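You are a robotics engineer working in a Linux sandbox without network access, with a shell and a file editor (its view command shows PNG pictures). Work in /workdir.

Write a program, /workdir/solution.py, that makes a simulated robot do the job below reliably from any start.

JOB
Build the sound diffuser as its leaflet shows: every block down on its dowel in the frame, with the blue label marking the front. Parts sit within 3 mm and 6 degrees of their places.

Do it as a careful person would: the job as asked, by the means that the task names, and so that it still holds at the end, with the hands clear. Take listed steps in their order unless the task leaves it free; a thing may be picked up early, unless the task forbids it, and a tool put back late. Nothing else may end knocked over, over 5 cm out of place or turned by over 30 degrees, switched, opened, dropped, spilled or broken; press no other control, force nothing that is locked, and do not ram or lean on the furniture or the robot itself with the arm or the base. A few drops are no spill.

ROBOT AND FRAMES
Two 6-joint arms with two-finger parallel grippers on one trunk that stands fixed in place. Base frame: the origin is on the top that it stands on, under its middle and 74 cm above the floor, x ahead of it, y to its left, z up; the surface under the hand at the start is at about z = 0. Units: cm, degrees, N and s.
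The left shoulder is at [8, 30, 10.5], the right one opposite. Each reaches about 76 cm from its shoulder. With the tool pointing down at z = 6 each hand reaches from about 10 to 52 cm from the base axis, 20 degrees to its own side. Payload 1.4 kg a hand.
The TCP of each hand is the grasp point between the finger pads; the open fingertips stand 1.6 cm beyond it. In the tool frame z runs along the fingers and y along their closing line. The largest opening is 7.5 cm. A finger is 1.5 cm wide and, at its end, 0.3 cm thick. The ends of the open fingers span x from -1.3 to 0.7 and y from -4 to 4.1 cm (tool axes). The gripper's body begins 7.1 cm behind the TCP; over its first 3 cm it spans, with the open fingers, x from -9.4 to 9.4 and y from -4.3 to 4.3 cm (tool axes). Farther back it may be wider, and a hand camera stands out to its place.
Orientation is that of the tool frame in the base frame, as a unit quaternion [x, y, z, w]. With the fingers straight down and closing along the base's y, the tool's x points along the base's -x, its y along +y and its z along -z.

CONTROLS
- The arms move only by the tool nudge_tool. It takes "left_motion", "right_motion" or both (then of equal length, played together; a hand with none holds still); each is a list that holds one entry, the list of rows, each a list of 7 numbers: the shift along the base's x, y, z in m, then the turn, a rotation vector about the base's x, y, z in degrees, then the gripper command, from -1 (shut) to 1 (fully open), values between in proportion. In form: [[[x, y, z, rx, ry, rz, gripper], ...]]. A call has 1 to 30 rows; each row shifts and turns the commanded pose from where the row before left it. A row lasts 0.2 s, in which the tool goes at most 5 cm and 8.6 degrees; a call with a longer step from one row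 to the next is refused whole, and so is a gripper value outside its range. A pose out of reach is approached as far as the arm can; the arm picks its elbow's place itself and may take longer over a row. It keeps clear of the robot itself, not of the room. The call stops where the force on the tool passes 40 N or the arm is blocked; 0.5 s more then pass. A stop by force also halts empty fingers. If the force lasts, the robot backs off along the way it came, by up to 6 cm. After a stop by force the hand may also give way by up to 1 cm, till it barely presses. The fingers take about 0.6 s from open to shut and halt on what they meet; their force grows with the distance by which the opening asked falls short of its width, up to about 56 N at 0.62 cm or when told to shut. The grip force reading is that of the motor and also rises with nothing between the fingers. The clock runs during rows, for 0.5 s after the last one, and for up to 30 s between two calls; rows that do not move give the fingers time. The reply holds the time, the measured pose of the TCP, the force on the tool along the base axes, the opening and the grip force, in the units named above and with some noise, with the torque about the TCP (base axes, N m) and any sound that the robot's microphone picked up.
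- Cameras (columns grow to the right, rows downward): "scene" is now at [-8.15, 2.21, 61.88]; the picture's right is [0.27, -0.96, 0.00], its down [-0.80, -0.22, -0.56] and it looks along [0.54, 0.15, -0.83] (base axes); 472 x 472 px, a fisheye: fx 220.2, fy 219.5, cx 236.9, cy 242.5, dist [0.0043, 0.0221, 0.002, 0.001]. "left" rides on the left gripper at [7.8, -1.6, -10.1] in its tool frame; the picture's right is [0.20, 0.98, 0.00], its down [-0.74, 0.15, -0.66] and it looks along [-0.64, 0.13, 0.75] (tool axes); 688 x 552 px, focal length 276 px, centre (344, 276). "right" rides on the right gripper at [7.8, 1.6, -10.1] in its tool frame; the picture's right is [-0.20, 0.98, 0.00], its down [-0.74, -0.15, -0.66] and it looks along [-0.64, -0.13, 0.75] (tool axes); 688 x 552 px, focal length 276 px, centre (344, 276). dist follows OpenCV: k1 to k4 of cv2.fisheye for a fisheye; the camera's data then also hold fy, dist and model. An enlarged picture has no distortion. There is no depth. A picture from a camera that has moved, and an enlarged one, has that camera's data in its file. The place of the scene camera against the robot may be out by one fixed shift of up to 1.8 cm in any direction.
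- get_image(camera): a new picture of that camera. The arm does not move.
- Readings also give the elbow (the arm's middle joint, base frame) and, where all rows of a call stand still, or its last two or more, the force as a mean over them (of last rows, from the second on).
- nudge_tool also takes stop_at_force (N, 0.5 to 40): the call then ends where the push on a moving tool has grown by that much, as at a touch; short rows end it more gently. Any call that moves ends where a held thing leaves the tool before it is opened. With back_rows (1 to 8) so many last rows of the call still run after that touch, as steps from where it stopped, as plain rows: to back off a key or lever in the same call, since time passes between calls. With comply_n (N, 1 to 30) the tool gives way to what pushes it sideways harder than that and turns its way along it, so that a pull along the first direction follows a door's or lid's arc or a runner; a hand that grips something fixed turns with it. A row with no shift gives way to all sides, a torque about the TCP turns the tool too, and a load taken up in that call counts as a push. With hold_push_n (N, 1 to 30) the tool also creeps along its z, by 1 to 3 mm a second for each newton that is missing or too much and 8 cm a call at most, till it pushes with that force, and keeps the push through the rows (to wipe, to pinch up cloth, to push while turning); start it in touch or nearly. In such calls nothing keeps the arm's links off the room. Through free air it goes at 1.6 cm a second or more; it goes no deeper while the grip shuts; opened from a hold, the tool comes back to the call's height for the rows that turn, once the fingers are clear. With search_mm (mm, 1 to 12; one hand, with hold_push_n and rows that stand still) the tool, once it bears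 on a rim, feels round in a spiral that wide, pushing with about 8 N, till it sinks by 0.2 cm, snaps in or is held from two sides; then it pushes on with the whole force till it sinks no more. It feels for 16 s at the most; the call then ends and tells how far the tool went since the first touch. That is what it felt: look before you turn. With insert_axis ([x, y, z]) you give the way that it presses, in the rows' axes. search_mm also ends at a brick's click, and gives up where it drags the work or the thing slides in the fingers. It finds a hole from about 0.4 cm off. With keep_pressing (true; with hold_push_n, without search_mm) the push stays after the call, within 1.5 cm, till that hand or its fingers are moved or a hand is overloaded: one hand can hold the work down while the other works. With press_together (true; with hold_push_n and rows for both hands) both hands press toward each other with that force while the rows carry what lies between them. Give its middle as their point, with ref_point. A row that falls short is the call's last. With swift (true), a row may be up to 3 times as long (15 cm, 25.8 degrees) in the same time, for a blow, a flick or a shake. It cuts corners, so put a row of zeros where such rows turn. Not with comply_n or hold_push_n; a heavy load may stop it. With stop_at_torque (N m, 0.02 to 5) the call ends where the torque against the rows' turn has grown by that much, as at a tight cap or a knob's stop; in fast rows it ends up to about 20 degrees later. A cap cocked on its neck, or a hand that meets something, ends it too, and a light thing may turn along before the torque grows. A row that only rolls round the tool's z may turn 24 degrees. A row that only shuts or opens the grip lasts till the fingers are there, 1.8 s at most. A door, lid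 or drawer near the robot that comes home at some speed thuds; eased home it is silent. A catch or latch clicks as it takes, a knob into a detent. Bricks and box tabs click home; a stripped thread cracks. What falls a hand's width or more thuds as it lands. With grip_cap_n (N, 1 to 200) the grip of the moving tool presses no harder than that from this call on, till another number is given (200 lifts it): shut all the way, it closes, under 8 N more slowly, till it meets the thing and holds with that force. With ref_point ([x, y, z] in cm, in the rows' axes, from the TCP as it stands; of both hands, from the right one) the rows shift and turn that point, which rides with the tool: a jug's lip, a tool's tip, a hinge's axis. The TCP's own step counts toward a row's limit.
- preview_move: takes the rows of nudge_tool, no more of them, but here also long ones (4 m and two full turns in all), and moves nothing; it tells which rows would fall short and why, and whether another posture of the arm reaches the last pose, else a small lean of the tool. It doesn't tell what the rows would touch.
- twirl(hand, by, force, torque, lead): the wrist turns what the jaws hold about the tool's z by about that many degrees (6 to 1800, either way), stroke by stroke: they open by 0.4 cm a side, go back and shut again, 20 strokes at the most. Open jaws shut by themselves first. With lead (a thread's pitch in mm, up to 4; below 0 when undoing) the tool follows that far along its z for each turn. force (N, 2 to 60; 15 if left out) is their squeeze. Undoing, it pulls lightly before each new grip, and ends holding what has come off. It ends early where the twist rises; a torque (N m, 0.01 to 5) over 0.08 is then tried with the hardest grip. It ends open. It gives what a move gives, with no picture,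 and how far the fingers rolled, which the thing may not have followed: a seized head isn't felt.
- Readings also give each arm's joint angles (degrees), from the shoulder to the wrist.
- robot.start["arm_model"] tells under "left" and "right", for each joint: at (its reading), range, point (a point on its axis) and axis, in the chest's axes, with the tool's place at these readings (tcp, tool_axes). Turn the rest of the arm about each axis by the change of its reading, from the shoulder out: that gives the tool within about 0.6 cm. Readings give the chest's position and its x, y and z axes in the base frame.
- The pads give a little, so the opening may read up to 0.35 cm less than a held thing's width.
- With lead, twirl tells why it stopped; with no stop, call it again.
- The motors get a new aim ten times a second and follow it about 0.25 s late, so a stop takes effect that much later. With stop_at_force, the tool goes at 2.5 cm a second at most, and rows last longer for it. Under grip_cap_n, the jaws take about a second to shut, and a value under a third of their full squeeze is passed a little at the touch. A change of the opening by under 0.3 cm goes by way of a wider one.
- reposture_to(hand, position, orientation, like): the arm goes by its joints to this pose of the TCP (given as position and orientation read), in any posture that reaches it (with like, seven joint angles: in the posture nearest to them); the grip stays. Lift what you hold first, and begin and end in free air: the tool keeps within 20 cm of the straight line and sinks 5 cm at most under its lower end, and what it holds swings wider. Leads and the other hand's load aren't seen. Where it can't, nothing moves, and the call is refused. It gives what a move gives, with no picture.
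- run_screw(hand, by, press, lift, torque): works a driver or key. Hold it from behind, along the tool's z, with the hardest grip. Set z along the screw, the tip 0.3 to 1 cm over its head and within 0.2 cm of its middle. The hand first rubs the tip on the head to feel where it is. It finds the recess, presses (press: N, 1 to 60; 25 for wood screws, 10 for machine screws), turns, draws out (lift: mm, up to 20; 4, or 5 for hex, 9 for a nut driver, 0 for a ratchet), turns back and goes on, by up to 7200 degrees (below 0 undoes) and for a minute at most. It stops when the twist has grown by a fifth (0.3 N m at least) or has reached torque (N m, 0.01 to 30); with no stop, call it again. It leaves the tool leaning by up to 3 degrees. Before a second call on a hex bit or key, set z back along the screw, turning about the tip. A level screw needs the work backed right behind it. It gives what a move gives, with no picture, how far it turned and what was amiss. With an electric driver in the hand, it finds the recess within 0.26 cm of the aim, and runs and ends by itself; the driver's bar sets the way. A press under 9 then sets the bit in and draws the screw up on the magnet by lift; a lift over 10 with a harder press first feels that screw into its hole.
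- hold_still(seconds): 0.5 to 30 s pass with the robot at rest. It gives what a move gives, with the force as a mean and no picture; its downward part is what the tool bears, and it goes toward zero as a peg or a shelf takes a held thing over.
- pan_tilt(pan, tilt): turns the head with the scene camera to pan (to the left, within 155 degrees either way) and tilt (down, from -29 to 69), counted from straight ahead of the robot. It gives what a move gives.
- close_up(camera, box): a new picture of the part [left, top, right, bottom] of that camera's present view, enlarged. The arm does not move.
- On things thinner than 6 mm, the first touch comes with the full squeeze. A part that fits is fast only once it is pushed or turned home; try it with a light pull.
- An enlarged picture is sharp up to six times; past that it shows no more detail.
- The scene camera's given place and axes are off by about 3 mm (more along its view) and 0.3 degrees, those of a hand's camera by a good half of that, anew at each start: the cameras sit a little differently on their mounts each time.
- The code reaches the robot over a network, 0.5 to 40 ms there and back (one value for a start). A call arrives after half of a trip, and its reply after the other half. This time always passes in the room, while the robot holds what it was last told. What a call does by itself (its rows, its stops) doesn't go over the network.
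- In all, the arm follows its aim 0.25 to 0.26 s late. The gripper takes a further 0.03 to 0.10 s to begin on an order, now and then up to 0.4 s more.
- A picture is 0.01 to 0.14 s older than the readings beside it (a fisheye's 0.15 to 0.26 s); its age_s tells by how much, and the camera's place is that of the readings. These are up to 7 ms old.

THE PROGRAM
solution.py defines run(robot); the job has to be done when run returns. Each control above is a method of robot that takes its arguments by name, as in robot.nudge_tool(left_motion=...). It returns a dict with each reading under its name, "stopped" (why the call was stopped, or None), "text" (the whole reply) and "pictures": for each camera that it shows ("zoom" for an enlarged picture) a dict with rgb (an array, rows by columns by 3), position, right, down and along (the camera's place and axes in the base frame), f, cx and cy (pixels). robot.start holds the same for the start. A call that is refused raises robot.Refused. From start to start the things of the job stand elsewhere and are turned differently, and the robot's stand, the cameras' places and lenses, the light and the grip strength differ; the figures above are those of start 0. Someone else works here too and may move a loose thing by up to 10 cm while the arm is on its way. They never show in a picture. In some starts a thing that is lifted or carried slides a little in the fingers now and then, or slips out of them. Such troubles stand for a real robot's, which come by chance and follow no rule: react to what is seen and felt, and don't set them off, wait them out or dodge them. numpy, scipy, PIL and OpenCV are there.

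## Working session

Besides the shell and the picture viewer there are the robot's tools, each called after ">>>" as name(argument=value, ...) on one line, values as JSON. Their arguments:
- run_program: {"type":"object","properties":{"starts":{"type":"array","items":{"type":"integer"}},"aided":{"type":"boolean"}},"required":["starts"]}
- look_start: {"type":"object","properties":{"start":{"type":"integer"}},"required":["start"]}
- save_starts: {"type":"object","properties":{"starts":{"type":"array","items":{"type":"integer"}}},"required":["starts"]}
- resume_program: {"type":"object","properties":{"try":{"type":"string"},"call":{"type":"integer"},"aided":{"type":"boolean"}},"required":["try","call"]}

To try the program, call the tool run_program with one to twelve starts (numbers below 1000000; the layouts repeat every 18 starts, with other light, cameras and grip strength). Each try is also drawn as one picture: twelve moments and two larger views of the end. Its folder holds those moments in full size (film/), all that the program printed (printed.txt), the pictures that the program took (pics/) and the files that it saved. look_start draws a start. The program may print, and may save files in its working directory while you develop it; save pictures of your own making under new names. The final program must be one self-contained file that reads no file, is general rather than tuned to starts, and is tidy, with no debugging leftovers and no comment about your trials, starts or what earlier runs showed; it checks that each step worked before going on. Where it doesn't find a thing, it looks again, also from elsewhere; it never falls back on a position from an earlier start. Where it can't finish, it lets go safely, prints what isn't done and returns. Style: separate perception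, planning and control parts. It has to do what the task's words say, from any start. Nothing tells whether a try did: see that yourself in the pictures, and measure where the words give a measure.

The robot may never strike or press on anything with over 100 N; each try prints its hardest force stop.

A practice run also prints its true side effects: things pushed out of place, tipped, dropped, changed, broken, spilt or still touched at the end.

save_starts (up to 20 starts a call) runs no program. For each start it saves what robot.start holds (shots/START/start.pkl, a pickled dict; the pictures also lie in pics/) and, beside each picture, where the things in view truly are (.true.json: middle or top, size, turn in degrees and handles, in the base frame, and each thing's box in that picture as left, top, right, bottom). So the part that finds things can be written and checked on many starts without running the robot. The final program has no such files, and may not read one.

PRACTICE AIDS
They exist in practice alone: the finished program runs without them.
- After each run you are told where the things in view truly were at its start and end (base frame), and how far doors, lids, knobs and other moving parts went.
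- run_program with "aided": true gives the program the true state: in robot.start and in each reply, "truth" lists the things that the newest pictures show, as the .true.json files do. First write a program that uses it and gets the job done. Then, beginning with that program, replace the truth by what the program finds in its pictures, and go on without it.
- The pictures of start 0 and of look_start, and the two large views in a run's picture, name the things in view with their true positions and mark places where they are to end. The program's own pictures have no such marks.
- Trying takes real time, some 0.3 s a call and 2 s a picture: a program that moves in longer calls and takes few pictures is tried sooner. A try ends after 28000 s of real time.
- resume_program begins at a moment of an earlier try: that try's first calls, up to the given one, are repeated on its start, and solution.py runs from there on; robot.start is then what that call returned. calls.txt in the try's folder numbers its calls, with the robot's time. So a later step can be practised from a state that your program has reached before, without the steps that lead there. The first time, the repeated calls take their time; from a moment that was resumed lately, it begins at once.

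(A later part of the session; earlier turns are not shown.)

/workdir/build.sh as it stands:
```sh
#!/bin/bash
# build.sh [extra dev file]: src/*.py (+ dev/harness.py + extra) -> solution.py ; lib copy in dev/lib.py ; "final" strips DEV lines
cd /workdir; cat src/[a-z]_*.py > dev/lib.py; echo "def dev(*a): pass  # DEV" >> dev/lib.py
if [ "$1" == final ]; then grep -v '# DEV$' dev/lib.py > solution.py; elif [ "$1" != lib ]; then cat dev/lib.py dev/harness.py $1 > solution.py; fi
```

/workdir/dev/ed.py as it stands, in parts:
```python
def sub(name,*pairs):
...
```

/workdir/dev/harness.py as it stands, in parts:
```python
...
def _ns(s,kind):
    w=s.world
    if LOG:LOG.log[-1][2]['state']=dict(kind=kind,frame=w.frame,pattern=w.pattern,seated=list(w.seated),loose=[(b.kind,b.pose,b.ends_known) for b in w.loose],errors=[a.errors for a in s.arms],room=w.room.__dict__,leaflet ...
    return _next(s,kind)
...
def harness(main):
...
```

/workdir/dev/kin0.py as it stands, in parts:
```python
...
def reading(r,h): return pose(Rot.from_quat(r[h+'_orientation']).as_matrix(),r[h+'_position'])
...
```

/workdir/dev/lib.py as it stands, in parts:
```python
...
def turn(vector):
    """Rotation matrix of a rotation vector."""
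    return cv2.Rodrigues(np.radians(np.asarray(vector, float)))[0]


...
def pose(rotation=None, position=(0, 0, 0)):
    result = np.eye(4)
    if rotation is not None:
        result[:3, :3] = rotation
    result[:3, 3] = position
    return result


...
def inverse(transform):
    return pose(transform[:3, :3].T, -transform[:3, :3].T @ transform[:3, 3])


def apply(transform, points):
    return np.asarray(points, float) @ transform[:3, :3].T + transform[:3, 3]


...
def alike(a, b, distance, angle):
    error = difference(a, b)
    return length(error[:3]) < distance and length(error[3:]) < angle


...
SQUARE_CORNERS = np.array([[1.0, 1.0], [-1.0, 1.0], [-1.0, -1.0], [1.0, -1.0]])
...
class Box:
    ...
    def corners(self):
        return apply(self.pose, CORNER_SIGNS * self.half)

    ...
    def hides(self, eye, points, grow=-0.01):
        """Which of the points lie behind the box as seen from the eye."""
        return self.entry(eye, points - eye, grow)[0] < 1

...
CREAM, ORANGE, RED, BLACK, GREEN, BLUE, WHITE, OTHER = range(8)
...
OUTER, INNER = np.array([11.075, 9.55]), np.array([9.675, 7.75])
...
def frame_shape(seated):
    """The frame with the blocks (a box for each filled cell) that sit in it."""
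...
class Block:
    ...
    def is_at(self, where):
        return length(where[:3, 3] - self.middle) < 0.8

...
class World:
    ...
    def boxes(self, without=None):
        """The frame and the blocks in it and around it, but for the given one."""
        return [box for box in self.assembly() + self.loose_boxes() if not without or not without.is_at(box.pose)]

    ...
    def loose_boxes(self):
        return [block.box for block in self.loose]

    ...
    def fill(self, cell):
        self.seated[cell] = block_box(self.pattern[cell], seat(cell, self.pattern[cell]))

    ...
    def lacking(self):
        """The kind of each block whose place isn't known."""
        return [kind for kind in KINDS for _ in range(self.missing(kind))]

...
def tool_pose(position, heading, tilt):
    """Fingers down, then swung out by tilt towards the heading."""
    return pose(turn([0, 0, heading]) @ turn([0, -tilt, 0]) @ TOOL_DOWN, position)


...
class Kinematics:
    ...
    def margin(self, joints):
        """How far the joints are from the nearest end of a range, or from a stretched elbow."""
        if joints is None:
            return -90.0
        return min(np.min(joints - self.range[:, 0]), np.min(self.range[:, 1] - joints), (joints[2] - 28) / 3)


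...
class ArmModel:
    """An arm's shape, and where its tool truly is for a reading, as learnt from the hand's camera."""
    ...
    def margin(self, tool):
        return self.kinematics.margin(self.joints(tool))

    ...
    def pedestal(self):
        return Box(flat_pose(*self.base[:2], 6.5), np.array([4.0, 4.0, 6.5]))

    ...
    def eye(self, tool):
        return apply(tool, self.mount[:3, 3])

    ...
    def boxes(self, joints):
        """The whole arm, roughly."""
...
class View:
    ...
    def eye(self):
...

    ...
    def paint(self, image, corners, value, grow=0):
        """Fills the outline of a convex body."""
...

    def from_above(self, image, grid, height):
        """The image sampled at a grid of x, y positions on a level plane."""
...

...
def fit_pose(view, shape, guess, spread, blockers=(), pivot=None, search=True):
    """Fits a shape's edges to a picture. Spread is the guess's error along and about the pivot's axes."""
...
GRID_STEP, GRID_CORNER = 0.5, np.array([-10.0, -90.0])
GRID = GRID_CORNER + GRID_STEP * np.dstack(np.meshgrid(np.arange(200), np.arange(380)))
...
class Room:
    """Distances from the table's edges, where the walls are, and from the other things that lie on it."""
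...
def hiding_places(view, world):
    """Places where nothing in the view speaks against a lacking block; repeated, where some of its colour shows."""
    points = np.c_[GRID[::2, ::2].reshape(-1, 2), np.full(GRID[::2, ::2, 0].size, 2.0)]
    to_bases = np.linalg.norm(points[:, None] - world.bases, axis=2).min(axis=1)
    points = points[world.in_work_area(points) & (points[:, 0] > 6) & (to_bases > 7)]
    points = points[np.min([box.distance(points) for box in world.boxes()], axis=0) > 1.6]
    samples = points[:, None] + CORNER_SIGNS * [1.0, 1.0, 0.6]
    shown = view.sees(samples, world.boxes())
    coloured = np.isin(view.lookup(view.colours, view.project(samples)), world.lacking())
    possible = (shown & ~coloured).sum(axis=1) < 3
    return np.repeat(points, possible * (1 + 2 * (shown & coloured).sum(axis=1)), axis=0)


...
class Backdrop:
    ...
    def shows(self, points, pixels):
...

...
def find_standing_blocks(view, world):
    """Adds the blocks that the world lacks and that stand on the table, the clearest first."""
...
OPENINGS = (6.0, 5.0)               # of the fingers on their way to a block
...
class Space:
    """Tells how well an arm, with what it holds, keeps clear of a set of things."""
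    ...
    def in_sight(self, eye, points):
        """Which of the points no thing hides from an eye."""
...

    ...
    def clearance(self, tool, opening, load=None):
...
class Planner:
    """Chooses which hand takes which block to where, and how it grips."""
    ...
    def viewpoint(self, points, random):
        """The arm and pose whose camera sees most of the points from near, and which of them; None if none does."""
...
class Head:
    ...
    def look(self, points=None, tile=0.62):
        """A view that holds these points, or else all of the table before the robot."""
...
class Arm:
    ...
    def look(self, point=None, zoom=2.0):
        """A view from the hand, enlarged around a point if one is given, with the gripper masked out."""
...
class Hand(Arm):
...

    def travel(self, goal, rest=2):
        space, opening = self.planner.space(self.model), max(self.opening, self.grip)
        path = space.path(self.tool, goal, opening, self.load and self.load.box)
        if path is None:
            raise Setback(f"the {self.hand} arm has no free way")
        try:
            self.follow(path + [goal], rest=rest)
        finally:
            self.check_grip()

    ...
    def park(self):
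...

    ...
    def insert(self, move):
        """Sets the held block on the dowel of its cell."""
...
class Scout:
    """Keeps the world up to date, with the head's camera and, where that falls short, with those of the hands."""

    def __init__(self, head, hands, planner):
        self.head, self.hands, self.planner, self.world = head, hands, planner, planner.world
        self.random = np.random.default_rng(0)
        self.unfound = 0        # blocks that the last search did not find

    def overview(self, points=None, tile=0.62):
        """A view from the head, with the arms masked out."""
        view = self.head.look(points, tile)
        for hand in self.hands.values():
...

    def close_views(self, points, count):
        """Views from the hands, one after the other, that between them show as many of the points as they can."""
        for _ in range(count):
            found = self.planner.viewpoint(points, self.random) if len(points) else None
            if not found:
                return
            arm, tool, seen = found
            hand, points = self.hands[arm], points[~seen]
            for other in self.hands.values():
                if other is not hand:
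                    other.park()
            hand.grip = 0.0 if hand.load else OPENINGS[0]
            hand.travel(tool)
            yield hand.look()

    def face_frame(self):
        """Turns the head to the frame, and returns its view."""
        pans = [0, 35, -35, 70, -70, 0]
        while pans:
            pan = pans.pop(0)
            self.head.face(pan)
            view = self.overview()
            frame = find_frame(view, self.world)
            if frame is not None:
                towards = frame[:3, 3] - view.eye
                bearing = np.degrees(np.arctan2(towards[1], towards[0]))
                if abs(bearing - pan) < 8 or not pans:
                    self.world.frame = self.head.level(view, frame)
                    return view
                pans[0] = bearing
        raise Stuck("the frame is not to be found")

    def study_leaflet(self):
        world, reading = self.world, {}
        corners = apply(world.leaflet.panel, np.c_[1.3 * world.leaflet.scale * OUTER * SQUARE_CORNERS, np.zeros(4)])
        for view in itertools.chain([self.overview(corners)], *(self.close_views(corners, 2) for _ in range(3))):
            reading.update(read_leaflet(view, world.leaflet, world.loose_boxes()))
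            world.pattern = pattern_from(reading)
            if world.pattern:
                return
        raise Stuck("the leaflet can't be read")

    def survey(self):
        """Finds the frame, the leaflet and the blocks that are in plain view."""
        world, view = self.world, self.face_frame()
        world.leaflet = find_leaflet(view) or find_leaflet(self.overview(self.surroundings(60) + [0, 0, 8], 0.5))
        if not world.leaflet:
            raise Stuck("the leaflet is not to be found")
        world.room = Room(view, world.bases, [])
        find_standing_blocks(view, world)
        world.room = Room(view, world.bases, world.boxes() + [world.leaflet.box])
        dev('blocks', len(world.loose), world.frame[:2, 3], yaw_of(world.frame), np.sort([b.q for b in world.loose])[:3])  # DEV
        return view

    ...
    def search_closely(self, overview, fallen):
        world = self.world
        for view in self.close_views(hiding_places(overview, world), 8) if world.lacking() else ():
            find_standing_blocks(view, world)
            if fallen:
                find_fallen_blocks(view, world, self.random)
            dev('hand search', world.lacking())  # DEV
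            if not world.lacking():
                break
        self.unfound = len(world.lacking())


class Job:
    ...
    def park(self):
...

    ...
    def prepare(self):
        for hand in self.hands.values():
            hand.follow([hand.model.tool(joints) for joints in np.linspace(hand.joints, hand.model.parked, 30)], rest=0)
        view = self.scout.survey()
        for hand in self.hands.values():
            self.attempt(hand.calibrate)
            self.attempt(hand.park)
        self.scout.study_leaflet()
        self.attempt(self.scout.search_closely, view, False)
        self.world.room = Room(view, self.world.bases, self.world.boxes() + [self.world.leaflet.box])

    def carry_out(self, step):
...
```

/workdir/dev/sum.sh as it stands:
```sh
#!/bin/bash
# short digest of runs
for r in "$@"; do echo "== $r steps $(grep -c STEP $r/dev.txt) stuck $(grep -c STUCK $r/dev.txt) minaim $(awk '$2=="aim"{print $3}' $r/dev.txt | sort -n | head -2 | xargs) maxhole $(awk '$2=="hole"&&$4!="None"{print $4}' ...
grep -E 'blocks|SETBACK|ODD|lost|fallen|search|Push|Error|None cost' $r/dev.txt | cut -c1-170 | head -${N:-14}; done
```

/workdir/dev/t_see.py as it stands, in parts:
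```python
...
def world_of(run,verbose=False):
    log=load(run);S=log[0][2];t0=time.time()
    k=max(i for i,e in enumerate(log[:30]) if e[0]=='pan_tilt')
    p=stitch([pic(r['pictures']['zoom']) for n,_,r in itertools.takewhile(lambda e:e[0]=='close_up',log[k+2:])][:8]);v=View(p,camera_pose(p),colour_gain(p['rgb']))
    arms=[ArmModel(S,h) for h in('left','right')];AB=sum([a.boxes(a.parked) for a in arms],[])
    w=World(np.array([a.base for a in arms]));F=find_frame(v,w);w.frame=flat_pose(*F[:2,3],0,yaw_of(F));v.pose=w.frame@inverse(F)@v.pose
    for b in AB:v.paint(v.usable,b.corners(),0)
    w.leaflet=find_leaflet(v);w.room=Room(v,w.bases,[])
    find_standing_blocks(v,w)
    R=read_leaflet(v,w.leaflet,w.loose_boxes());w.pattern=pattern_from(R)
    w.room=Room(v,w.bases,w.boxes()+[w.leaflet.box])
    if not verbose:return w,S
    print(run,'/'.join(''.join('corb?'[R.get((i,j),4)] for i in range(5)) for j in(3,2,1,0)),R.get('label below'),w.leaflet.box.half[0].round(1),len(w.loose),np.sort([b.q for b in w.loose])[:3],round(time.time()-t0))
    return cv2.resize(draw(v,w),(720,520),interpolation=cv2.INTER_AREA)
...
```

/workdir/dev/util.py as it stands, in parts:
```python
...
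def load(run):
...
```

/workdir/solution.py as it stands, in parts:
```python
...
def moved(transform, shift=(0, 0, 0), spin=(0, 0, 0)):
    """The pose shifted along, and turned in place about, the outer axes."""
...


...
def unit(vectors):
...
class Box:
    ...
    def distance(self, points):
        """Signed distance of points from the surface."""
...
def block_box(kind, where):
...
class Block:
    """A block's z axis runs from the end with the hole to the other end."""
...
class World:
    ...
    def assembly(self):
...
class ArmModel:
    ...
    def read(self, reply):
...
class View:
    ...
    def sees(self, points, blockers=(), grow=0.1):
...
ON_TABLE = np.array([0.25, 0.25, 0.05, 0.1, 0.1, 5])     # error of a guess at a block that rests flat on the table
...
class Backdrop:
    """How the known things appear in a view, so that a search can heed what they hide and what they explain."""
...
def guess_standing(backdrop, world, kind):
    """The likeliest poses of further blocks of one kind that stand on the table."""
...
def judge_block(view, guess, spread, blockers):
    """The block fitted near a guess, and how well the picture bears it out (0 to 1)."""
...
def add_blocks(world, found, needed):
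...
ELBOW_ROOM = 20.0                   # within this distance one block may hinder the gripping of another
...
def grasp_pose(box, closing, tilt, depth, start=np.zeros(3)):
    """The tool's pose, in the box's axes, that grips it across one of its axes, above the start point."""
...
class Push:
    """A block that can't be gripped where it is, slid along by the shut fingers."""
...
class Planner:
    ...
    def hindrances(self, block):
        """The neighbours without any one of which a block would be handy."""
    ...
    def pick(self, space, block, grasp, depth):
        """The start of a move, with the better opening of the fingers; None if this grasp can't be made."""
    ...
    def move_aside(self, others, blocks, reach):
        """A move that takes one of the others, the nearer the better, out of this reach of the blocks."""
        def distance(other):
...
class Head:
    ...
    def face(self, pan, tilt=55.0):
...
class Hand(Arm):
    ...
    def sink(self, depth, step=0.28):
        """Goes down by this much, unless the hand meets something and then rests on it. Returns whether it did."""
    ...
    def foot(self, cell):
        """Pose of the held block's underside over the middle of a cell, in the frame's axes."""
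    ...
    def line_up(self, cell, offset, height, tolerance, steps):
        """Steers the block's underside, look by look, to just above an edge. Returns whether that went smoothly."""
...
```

```bash
cd /workdir; cat dev/ed.py; PYTHONPATH=dev python3 - <<'E'
from ed import sub
sub('b','''    seated: dict = field(default_factory=dict)      # cell: box in the frame's axes
''','''    seated: dict = field(default_factory=dict)      # cell: box in the frame's axes
    confirmed: set = field(default_factory=set)     # cells whose block the head has clearly seen in place
''','''if not block.is_at(self.frame @ box.pose)}
''','''if not block.is_at(self.frame @ box.pose)}
        self.confirmed = self.confirmed & set(self.seated)
''')
sub('d',('class Room:','    def distances(self, points):'),'''class Room:
    """Distances from the table's edges, where the walls are, and from the other things that lie on it."""
    CLUTTER_HEIGHT = 3.0

    def __init__(self, view, bases):
        green = cv2.morphologyEx((view.colours == GREEN).astype(np.uint8), cv2.MORPH_OPEN, np.ones((7, 7)))
        plan = (view.from_above(green, GRID, 0.0) > 0.5).astype(np.uint8)
        _, labels, stats, _ = cv2.connectedComponentsWithStats(plan)
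        around_arms = ((bases[:, None, :2] + [22, 12] * SQUARE_CORNERS - GRID_CORNER) / GRID_STEP).astype(np.int32)
        top = np.vstack([np.argwhere(plan & (stats[labels, 4] > 150))[:, ::-1].astype(np.int32), *around_arms])
        self.table = cv2.fillConvexPoly(np.zeros_like(plan), cv2.convexHull(top), 1)
        self.to_edge = GRID_STEP * cv2.distanceTransform(self.table, cv2.DIST_L2, 5)
        self.view, self.strange = view, view.usable & (view.colours != GREEN)
        self.to_clutter = None
        self.account_for([])

    def account_for(self, boxes):
        """Takes what these parts of the kit cover in the view off the clutter."""
        for box in boxes:
            self.view.paint(self.strange, box.corners(), 0, grow=6)
        clutter = cv2.morphologyEx(self.strange, cv2.MORPH_OPEN, np.ones((9, 9)))
        free = (self.view.from_above(clutter, GRID, 1.0) < 0.5).astype(np.uint8) | (1 - self.table)
        self.to_clutter = GRID_STEP * cv2.distanceTransform(free, cv2.DIST_L2, 5)

''',
('def transparency(','def find_fallen_blocks'),'''def frame_edges(view, world):
    """Which edges of the frame and of the blocks in it are to be seen."""
    return fit_pose(view, frame_shape(world.seated), world.frame, [0.3, 0.3, 0.2, 0.3, 0.3, 1], world.loose_boxes())


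def transparency(view, block, edges):
    """How many of the frame's edges that the block would hide are there to be seen all the same (0 to 1)."""
    hidden = block.box.hides(view.eye, edges.points, grow=-0.2)
    return edges.matched[hidden].sum() / (hidden.sum() + 4)


''',
'''        frame_fit = fit_pose(view, frame_shape(world.seated), world.frame, [0.3, 0.3, 0.2, 0.3, 0.3, 1], world.loose_boxes())
''','''        edges = frame_edges(view, world)
''',
'''transparency(view, block, frame_fit) - 0.15''','''transparency(view, block, edges) - 0.15''',
'''transparency(view, b, frame_fit)''','''transparency(view, b, edges)''',
('''        world.seated.pop(cell, None)
''','def track_blocks'),'''        in_place = alike(seen.pose, block.pose, 0.35, 5.5)
        likely = cell in world.confirmed or (expected and in_place and quality > 0.4)
        world.seated.pop(cell, None)
        if quality > 0.65 and in_place:
            world.fill(cell)
            world.confirmed.add(cell)
        elif quality > 0.65 and expected:
            world.loose.append(seen)
        elif likely and transparency(view, block, frame_edges(view, world)) < 0.45:
            world.fill(cell)
    world.confirmed &= set(world.seated)


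''')
sub('e',('    def in_sight(self, eye, points):','    def can_aim'),'''    def in_sight(self, eye, points, grow=0.0):
        """Which of the points no thing hides from an eye."""
        start, halves = (eye - self.centres[:, None]) @ self.rotations, self.halves[:, None] + grow
        rays = (points - eye) @ self.rotations + 1e-12
        a, b = (-halves - start) / rays, (halves - start) / rays
        enter, leave = np.minimum(a, b).max(axis=2), np.maximum(a, b).min(axis=2)
        return ~((enter < leave) & (enter < 1) & (leave > 0)).any(axis=0)

    def clarity(self, tool, points):
        """How well (0 to 1) the hand's camera sees what is at each of the points: best from near and from above."""
        eye, (x, y, z) = self.arm.eye(tool), apply(inverse(tool @ self.arm.mount), points).T
        seen = (np.abs(x) < z) & (y > -0.85 * z) & (y < -0.25 * z) & (z < 40)
        seen[seen] = self.in_sight(eye, points[seen], grow=0.8)
        distances = np.linalg.norm(points - eye, axis=1)
        return seen * np.minimum(22 / distances, 1) * np.clip(1.5 * (eye[2] - points[:, 2]) / distances, 0.2, 1)

''',
('    def viewpoint(self, points, random):',None),'''    def viewpoints(self, points, weights, random):
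        """Arms and poses from which to look at the points; each shows most of what those before it have left."""
        options = []
        for arm in self.arms:
            space = Space(self.world, arm, self.world.boxes() + [other.pedestal() for other in self.arms])
            for heading, reach, height, tilt, lean, swivel in random.uniform([-95, 12, 13, -40, -25, -115],
                                                                             [95, 52, 28, 50, 25, 115], (2500, 6)):
                tool = tool_pose(arm.base + turn([0, 0, heading]) @ [reach, 0, height], heading, tilt)
                tool = tool @ pose(turn([lean, 0, 0]) @ turn([0, 0, swivel]))
                if arm.margin(tool) > 5:
                    options.append((space, tool, space.clarity(tool, points)))
        clarities = np.array([clarity for _, _, clarity in options])
        while np.max(clarities @ weights) > 0.5:
            best = np.argmax(clarities @ weights)
            space, tool, clarity = options[best]
            clarities[best] = 0
            if space.clearance(tool, OPENINGS[0]) > 2.5:
                weights = weights * (1 - 0.9 * clarity)
                yield space.arm, tool
''')
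E
```

```text
def sub(name,*pairs):
    import glob
    p=glob.glob(f'/workdir/src/{name}_*.py')[0] if len(name)==1 else name;s=open(p).read()
    for a,b in zip(pairs[::2],pairs[1::2]):
        if isinstance(a,tuple):
            i=s.index(a[0]);j=s.index(a[1],i+1) if a[1] else len(s);s=s[:i]+b+s[j:]
        else:
            assert s.count(a)==1,(s.count(a),a);s=s.replace(a,b)
    open(p,'w').write(s)
```

```bash
cd /workdir; PYTHONPATH=dev python3 - <<'E'
from ed import sub
sub('d','''    """Places where nothing in the view speaks against a lacking block; repeated, where some of its colour shows."""''',
'''    """Places where nothing in the view speaks against a lacking block, weighted by how much of its colour shows."""''',
'''    return np.repeat(points, possible * (1 + 2 * (shown & coloured).sum(axis=1)), axis=0)
''','''    return points[possible], 1.0 + 3 * (shown & coloured).sum(axis=1)[possible]
''')
sub('h',('    def close_views(self','    def face_frame'),'''    def close_views(self, points, weights):
        """Views from the hands, one after the other, that between them show as many of the points as they can."""
        for arm, tool in itertools.islice(self.planner.viewpoints(points, weights, self.random), self.MAX_CLOSE_VIEWS):
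            hand = self.hands[arm]
            for other in self.hands.values():
                if other is not hand:
                    other.park()
            hand.grip = OPENINGS[0]
            if hand.way_to(tool):
                hand.travel(tool)
                yield hand.look()

''',
'''with those of the hands."""
''','''with those of the hands."""
    MAX_CLOSE_VIEWS = 10
''',
('        corners = apply(world.leaflet.panel','            reading.update'),'''        outline = world.leaflet.scale * OUTER * SQUARE_CORNERS
        overview = self.overview(apply(world.leaflet.panel, np.c_[1.3 * outline, np.zeros(4)]))
        close_views = self.close_views(apply(world.leaflet.panel, np.c_[outline, np.ones(4)]), np.full(4, 20.0))
        for view in itertools.chain([overview], close_views):
''',
'''        world.room = Room(view, world.bases, [])
''','''        world.room = Room(view, world.bases)
''',
'''        world.room = Room(view, world.bases, world.boxes() + [world.leaflet.box])
''','''        world.room.account_for(world.boxes() + [world.leaflet.box])
''',
'''        self.world.room = Room(view, self.world.bases, self.world.boxes() + [self.world.leaflet.box])
''','',
('        for view in self.close_views(hiding_places','            if fallen:'),'''        for view in self.close_views(*hiding_places(overview, world)) if world.lacking() else ():
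            find_standing_blocks(view, world)
            world.room.account_for(world.loose_boxes())
''')
sub('g',('    def travel(self, goal','        if path is None:'),'''    def way_to(self, goal):
        opening = max(self.opening, self.grip)
        return self.planner.space(self.model).path(self.tool, goal, opening, self.load and self.load.box)

    def travel(self, goal, rest=2):
        path = self.way_to(goal)
''')
sub('dev/harness.py','room=w.room.__dict__,','room=dict(to_edge=w.room.to_edge,to_clutter=w.room.to_clutter),')
sub('dev/t_see.py','w.room=Room(v,w.bases,[])','w.room=Room(v,w.bases)','w.room=Room(v,w.bases,w.boxes()+[w.leaflet.box])','w.room.account_for(w.boxes()+[w.leaflet.box])')
E
./build.sh lib
cat > /tmp/t.py <<'E'
import sys;sys.path.insert(0,'dev')
from t_see import *
w,S=world_of('runs/016_start12');v=w.room.view
arms=[ArmModel(S,h) for h in('left','right')];P=Planner(w,arms)
pts,wt=hiding_places(v,w);print(len(pts),wt.sum())
for seed in range(4):
    t=time.time();o=[]
    for arm,tool in itertools.islice(P.viewpoints(pts,wt,np.random.default_rng(seed)),10):
        sp=Space(w,arm,w.boxes()+[a.pedestal() for a in arms])
        o.append((arm.hand[0],float(sp.clarity(tool,np.array([[14.7,35.8,2]]))[0].round(2)),int(sp.clarity(tool,pts)@wt), P.space(arm).path(arm.tool(arm.parked),tool,6) is not None))
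    print(o,round(time.time()-t,1))
E
python3 /tmp/t.py
```

```text
280 532.0
[('l', 0.85, 144, True), ('r', 0.0, 49, True), ('l', 0.95, 143, True), ('l', 0.0, 19, True), ('l', 0.0, 28, True), ('l', 0.0, 23, True), ('r', 0.66, 56, True), ('r', 0.0, 9, True), ('r', 0.0, 10, True), ('r', 0.0, 7, True)] 0.9
[('l', 0.98, 129, True), ('r', 0.0, 42, True), ('l', 0.97, 77, True), ('l', 0.0, 18, True), ('r', 0.0, 12, True), ('l', 0.0, 12, True), ('r', 0.0, 41, True), ('l', 0.83, 112, True), ('l', 0.0, 13, True), ('l', 0.0, 9, True)] 0.9
[('l', 0.92, 105, True), ('l', 0.0, 56, True), ('r', 0.0, 38, True), ('l', 0.91, 96, True), ('l', 0.0, 19, True), ('l', 0.0, 29, True), ('l', 0.0, 12, True), ('r', 0.76, 73, True), ('l', 1.0, 56, True), ('l', 0.0, 21, True)] 0.9
[('l', 0.94, 132, True), ('r', 0.0, 50, True), ('l', 0.86, 98, True), ('l', 0.0, 24, True), ('r', 0.72, 90, True), ('l', 0.0, 15, True), ('l', 0.0, 30, True), ('l', 0.0, 9, True), ('r', 0.0, 8, True), ('r', 0.0, 48, True)] 0.9
```

```bash
cd /workdir; PYTHONPATH=dev python3 - <<'E'
from ed import sub
sub('d',('def find_standing_blocks(','def frame_edges'),'''def find_standing_blocks(view, world):
    """Adds the blocks that the world lacks and that stand on the table, the clearest first."""
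    known = len(world.loose)
    for needed in (0.72, 0.65, 0.6):
        if world.lacking():
            backdrop = Backdrop(view, world)
            found = [judge_block(view, Block(kind, guess), ON_TABLE, world.boxes())
                     for kind in set(world.lacking()) for guess in guess_standing(backdrop, world, kind)]
            add_blocks(world, found, needed)
    world.room.account_for(world.loose_boxes()[known:])


''')
sub('h','''            world.room.account_for(world.loose_boxes())
''','',
'''        find_standing_blocks(view, world)
        world.room.account_for(world.boxes() + [world.leaflet.box])
''','''        world.room.account_for(world.assembly() + [world.leaflet.box])
        find_standing_blocks(view, world)
''')
E
./build.sh final; awk 'length>120{print NR": "$0}' solution.py
cat > dev/unused.py <<'E'
import ast,re,collections
s=open('solution.py').read();t=ast.parse(s)
c=collections.Counter(re.findall(r'[A-Za-z_]\w*',re.sub(r'""".*?"""|#[^\n]*','',s,flags=re.S)))
for n in ast.walk(t):
    if isinstance(n,(ast.FunctionDef,ast.ClassDef)) and c[n.name]<2:print('def',n.name)
    if isinstance(n,ast.Name) and isinstance(n.ctx,ast.Store) and c[n.id]<2:print('name',n.id)
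    if isinstance(n,ast.Attribute) and isinstance(n.ctx,ast.Store) and c[n.attr]<2:print('attr',n.attr)
    if isinstance(n,ast.FunctionDef):
        used={m.id for m in ast.walk(n) if isinstance(m,ast.Name) and isinstance(m.ctx,ast.Load)}
        for a in [a.arg for a in n.args.args]+[m.id for m in ast.walk(n) if isinstance(m,ast.Name) and isinstance(m.ctx,ast.Store)]:
            if a not in used and a not in('_',):print('local',n.name,a)
E
python3 dev/unused.py; cat dev/main.py; N=25 dev/sum.sh runs/016_start{11,5,9,29} | grep -v 'hand search' | cut -c1-150
```

```text
1212:     if end * unit(view.eye - face[:3, 3]) @ face[:3, 2] < 0.4 or not view.sees(points[12:41:4, 12:41:4], blockers).all():
1491:         step = self.move_aside([other for block in awkward for other in self.hindrances(block)], blocks, ELBOW_ROOM) or step
1537:                     move = self.pick(space, block, grasp_pose(block_box(block.kind, np.eye(4)), side, tilt, depth), depth)
1665:                     pushes.append(Push(arm, block, start, end, moved(block.pose, way * along), 9 - gain + sum(costs) / 2))
1673:         for other in sorted((other for other in others if other not in blocks and distance(other) < reach), key=distance):
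1686:             options = (tool_pose(centre + turn([0, 0, heading]) @ [-back, 0, max(height, top + 5)], heading + swivel, tilt)
2085:                 if not self.line_up(cell, offset, heights[edge], *care) or self.sink(self.foot(cell)[2, 3] - stops[edge]):
run=harness(run)
== runs/016_start11 steps 25 stuck 2 minaim 0.81 0.84 maxhole 0.3 0.7 1118 real time 1597 cpu 97
22 blocks 20 [34.05  7.99] -8.897730370228624 [0.65 0.65 0.7 ]
394 ODD {'stopped': 'stopped in row 7 (right hand): the held thing left the tool; the commanded pose is now the measured one', 'stopped in row 7 (righ
394 SETBACK the block is not between the fingers
670 STEP Move left red [15.26 32.5   3.39] 0 None cost 4.1 tilt 32 z 5.9
829 ODD {'stopped': 'stopped in row 7 (left hand): the held thing left the tool; the commanded pose is now the measured one', 'stopped in row 7 (left 
829 SETBACK the block is not between the fingers
961 ODD {'stopped': 'stopped in row 9 (right hand): the held thing left the tool; the commanded pose is now the measured one', 'stopped in row 9 (righ
961 SETBACK the block is not between the fingers
972 fallen [(3, [33.2, -7.4, 1.9], 90, 0.88, 0.0), (3, [33.2, -7.4, 1.9], 90, 0.88, 0.0), (3, [33.2, -7.4, 1.9], 90, 0.88, 0.0)]
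1024 STEP Move right black [33.21 -7.38  1.89] 90 None cost 2.0 tilt 48 z 2.9
== runs/016_start5 steps 22 stuck 6 minaim 0.81 0.86 maxhole 0.2 0.6 1137 real time 1630 cpu 80
22 blocks 20 [43.31  9.06] -96.53412605031589 [0.65 0.68 0.7 ]
220 STEP Move right cream [ 33.11 -16.96   1.4 ] 0 None cost 2.0 tilt 0 z 2.1
421 SETBACK the block is not between the fingers
== runs/016_start9 steps 23 stuck 4 minaim 0.0 0.82 maxhole 0.2 0.2 1062 real time 1517 cpu 78
22 blocks 20 [41.53 14.84] -93.86326159963274 [0.69 0.7  0.7 ]
153 SETBACK the block is not where it was
206 STEP Move right cream [ 39.63 -15.     1.39] 0 None cost 2.5 tilt 24 z 2.0
718 STEP Move right red [ 47.4  -12.81   3.37] 0 None cost 1.6 tilt 24 z 6.0
== runs/016_start29 steps 22 stuck 5 minaim 0.0 0.84 maxhole 0.1 0.1 1110 real time 1563 cpu 90
22 blocks 20 [33.11  8.51] -9.160864027411723 [0.64 0.65 0.74]
81 SETBACK the block is not where it was
687 STEP Move left red [14.43 33.09  3.4 ] 0 None cost 4.2 tilt 32 z 5.9
```

```bash
cd /workdir; PYTHONPATH=dev python3 - <<'E'
from ed import sub
sub('d','''    if end * unit(view.eye - face[:3, 3]) @ face[:3, 2] < 0.4 or not view.sees(points[12:41:4, 12:41:4], blockers).all():
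''','''    facing = end * unit(view.eye - face[:3, 3]) @ face[:3, 2]
    if facing < 0.4 or not view.sees(points[12:41:4, 12:41:4], blockers).all():
''')
sub('e','''        step = self.move_aside([other for block in awkward for other in self.hindrances(block)], blocks, ELBOW_ROOM) or step
''','''        hindrances = [other for block in awkward for other in self.hindrances(block)]
        step = self.move_aside(hindrances, blocks, ELBOW_ROOM) or step
''',
'''                    move = self.pick(space, block, grasp_pose(block_box(block.kind, np.eye(4)), side, tilt, depth), depth)
''','''                    move = self.pick(space, block, upright_grasp(block.kind, side, tilt, depth), depth)
''',
'''@ grasp_pose(block_box(kind, np.eye(4)), side, tilt, depth)''','''@ upright_grasp(kind, side, tilt, depth)''',
'''def as_gripped(where):''','''def upright_grasp(kind, closing, tilt, depth):
    return grasp_pose(block_box(kind, np.eye(4)), closing, tilt, depth)


def as_gripped(where):''',
'''                    pushes.append(Push(arm, block, start, end, moved(block.pose, way * along), 9 - gain + sum(costs) / 2))
''','''                    cost = 9 - gain + sum(costs) / 2
                    pushes.append(Push(arm, block, start, end, moved(block.pose, way * along), cost))
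''',
'''        for other in sorted((other for other in others if other not in blocks and distance(other) < reach), key=distance):
''','''        near = [other for other in others if other not in blocks and distance(other) < reach]
        for other in sorted(near, key=distance):
''',
'''            options = (tool_pose(centre + turn([0, 0, heading]) @ [-back, 0, max(height, top + 5)], heading + swivel, tilt)
                       for back in range(0, 32, 4) for height in (13, 16) for tilt in tilts)
''','''            options = (tool_pose(place, heading + swivel, tilt) for place in places for tilt in tilts)
''',
'''        for swivel, tilts in ((0, (20, 30, 40))''','''        places = [centre + turn([0, 0, heading]) @ [-back, 0, max(height, top + 5)]
                  for back in range(0, 32, 4) for height in (13, 16)]
        for swivel, tilts in ((0, (20, 30, 40))''')
sub('g','''                if not self.line_up(cell, offset, heights[edge], *care) or self.sink(self.foot(cell)[2, 3] - stops[edge]):
''','''                lined_up = self.line_up(cell, offset, heights[edge], *care)
                if not lined_up or self.sink(self.foot(cell)[2, 3] - stops[edge]):
''')
E
./build.sh final; awk 'length>120{print NR": "$0}' solution.py; python3 dev/unused.py; ./build.sh dev/main.py; python3 -c "import solution"
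```

```text
(no output)
```

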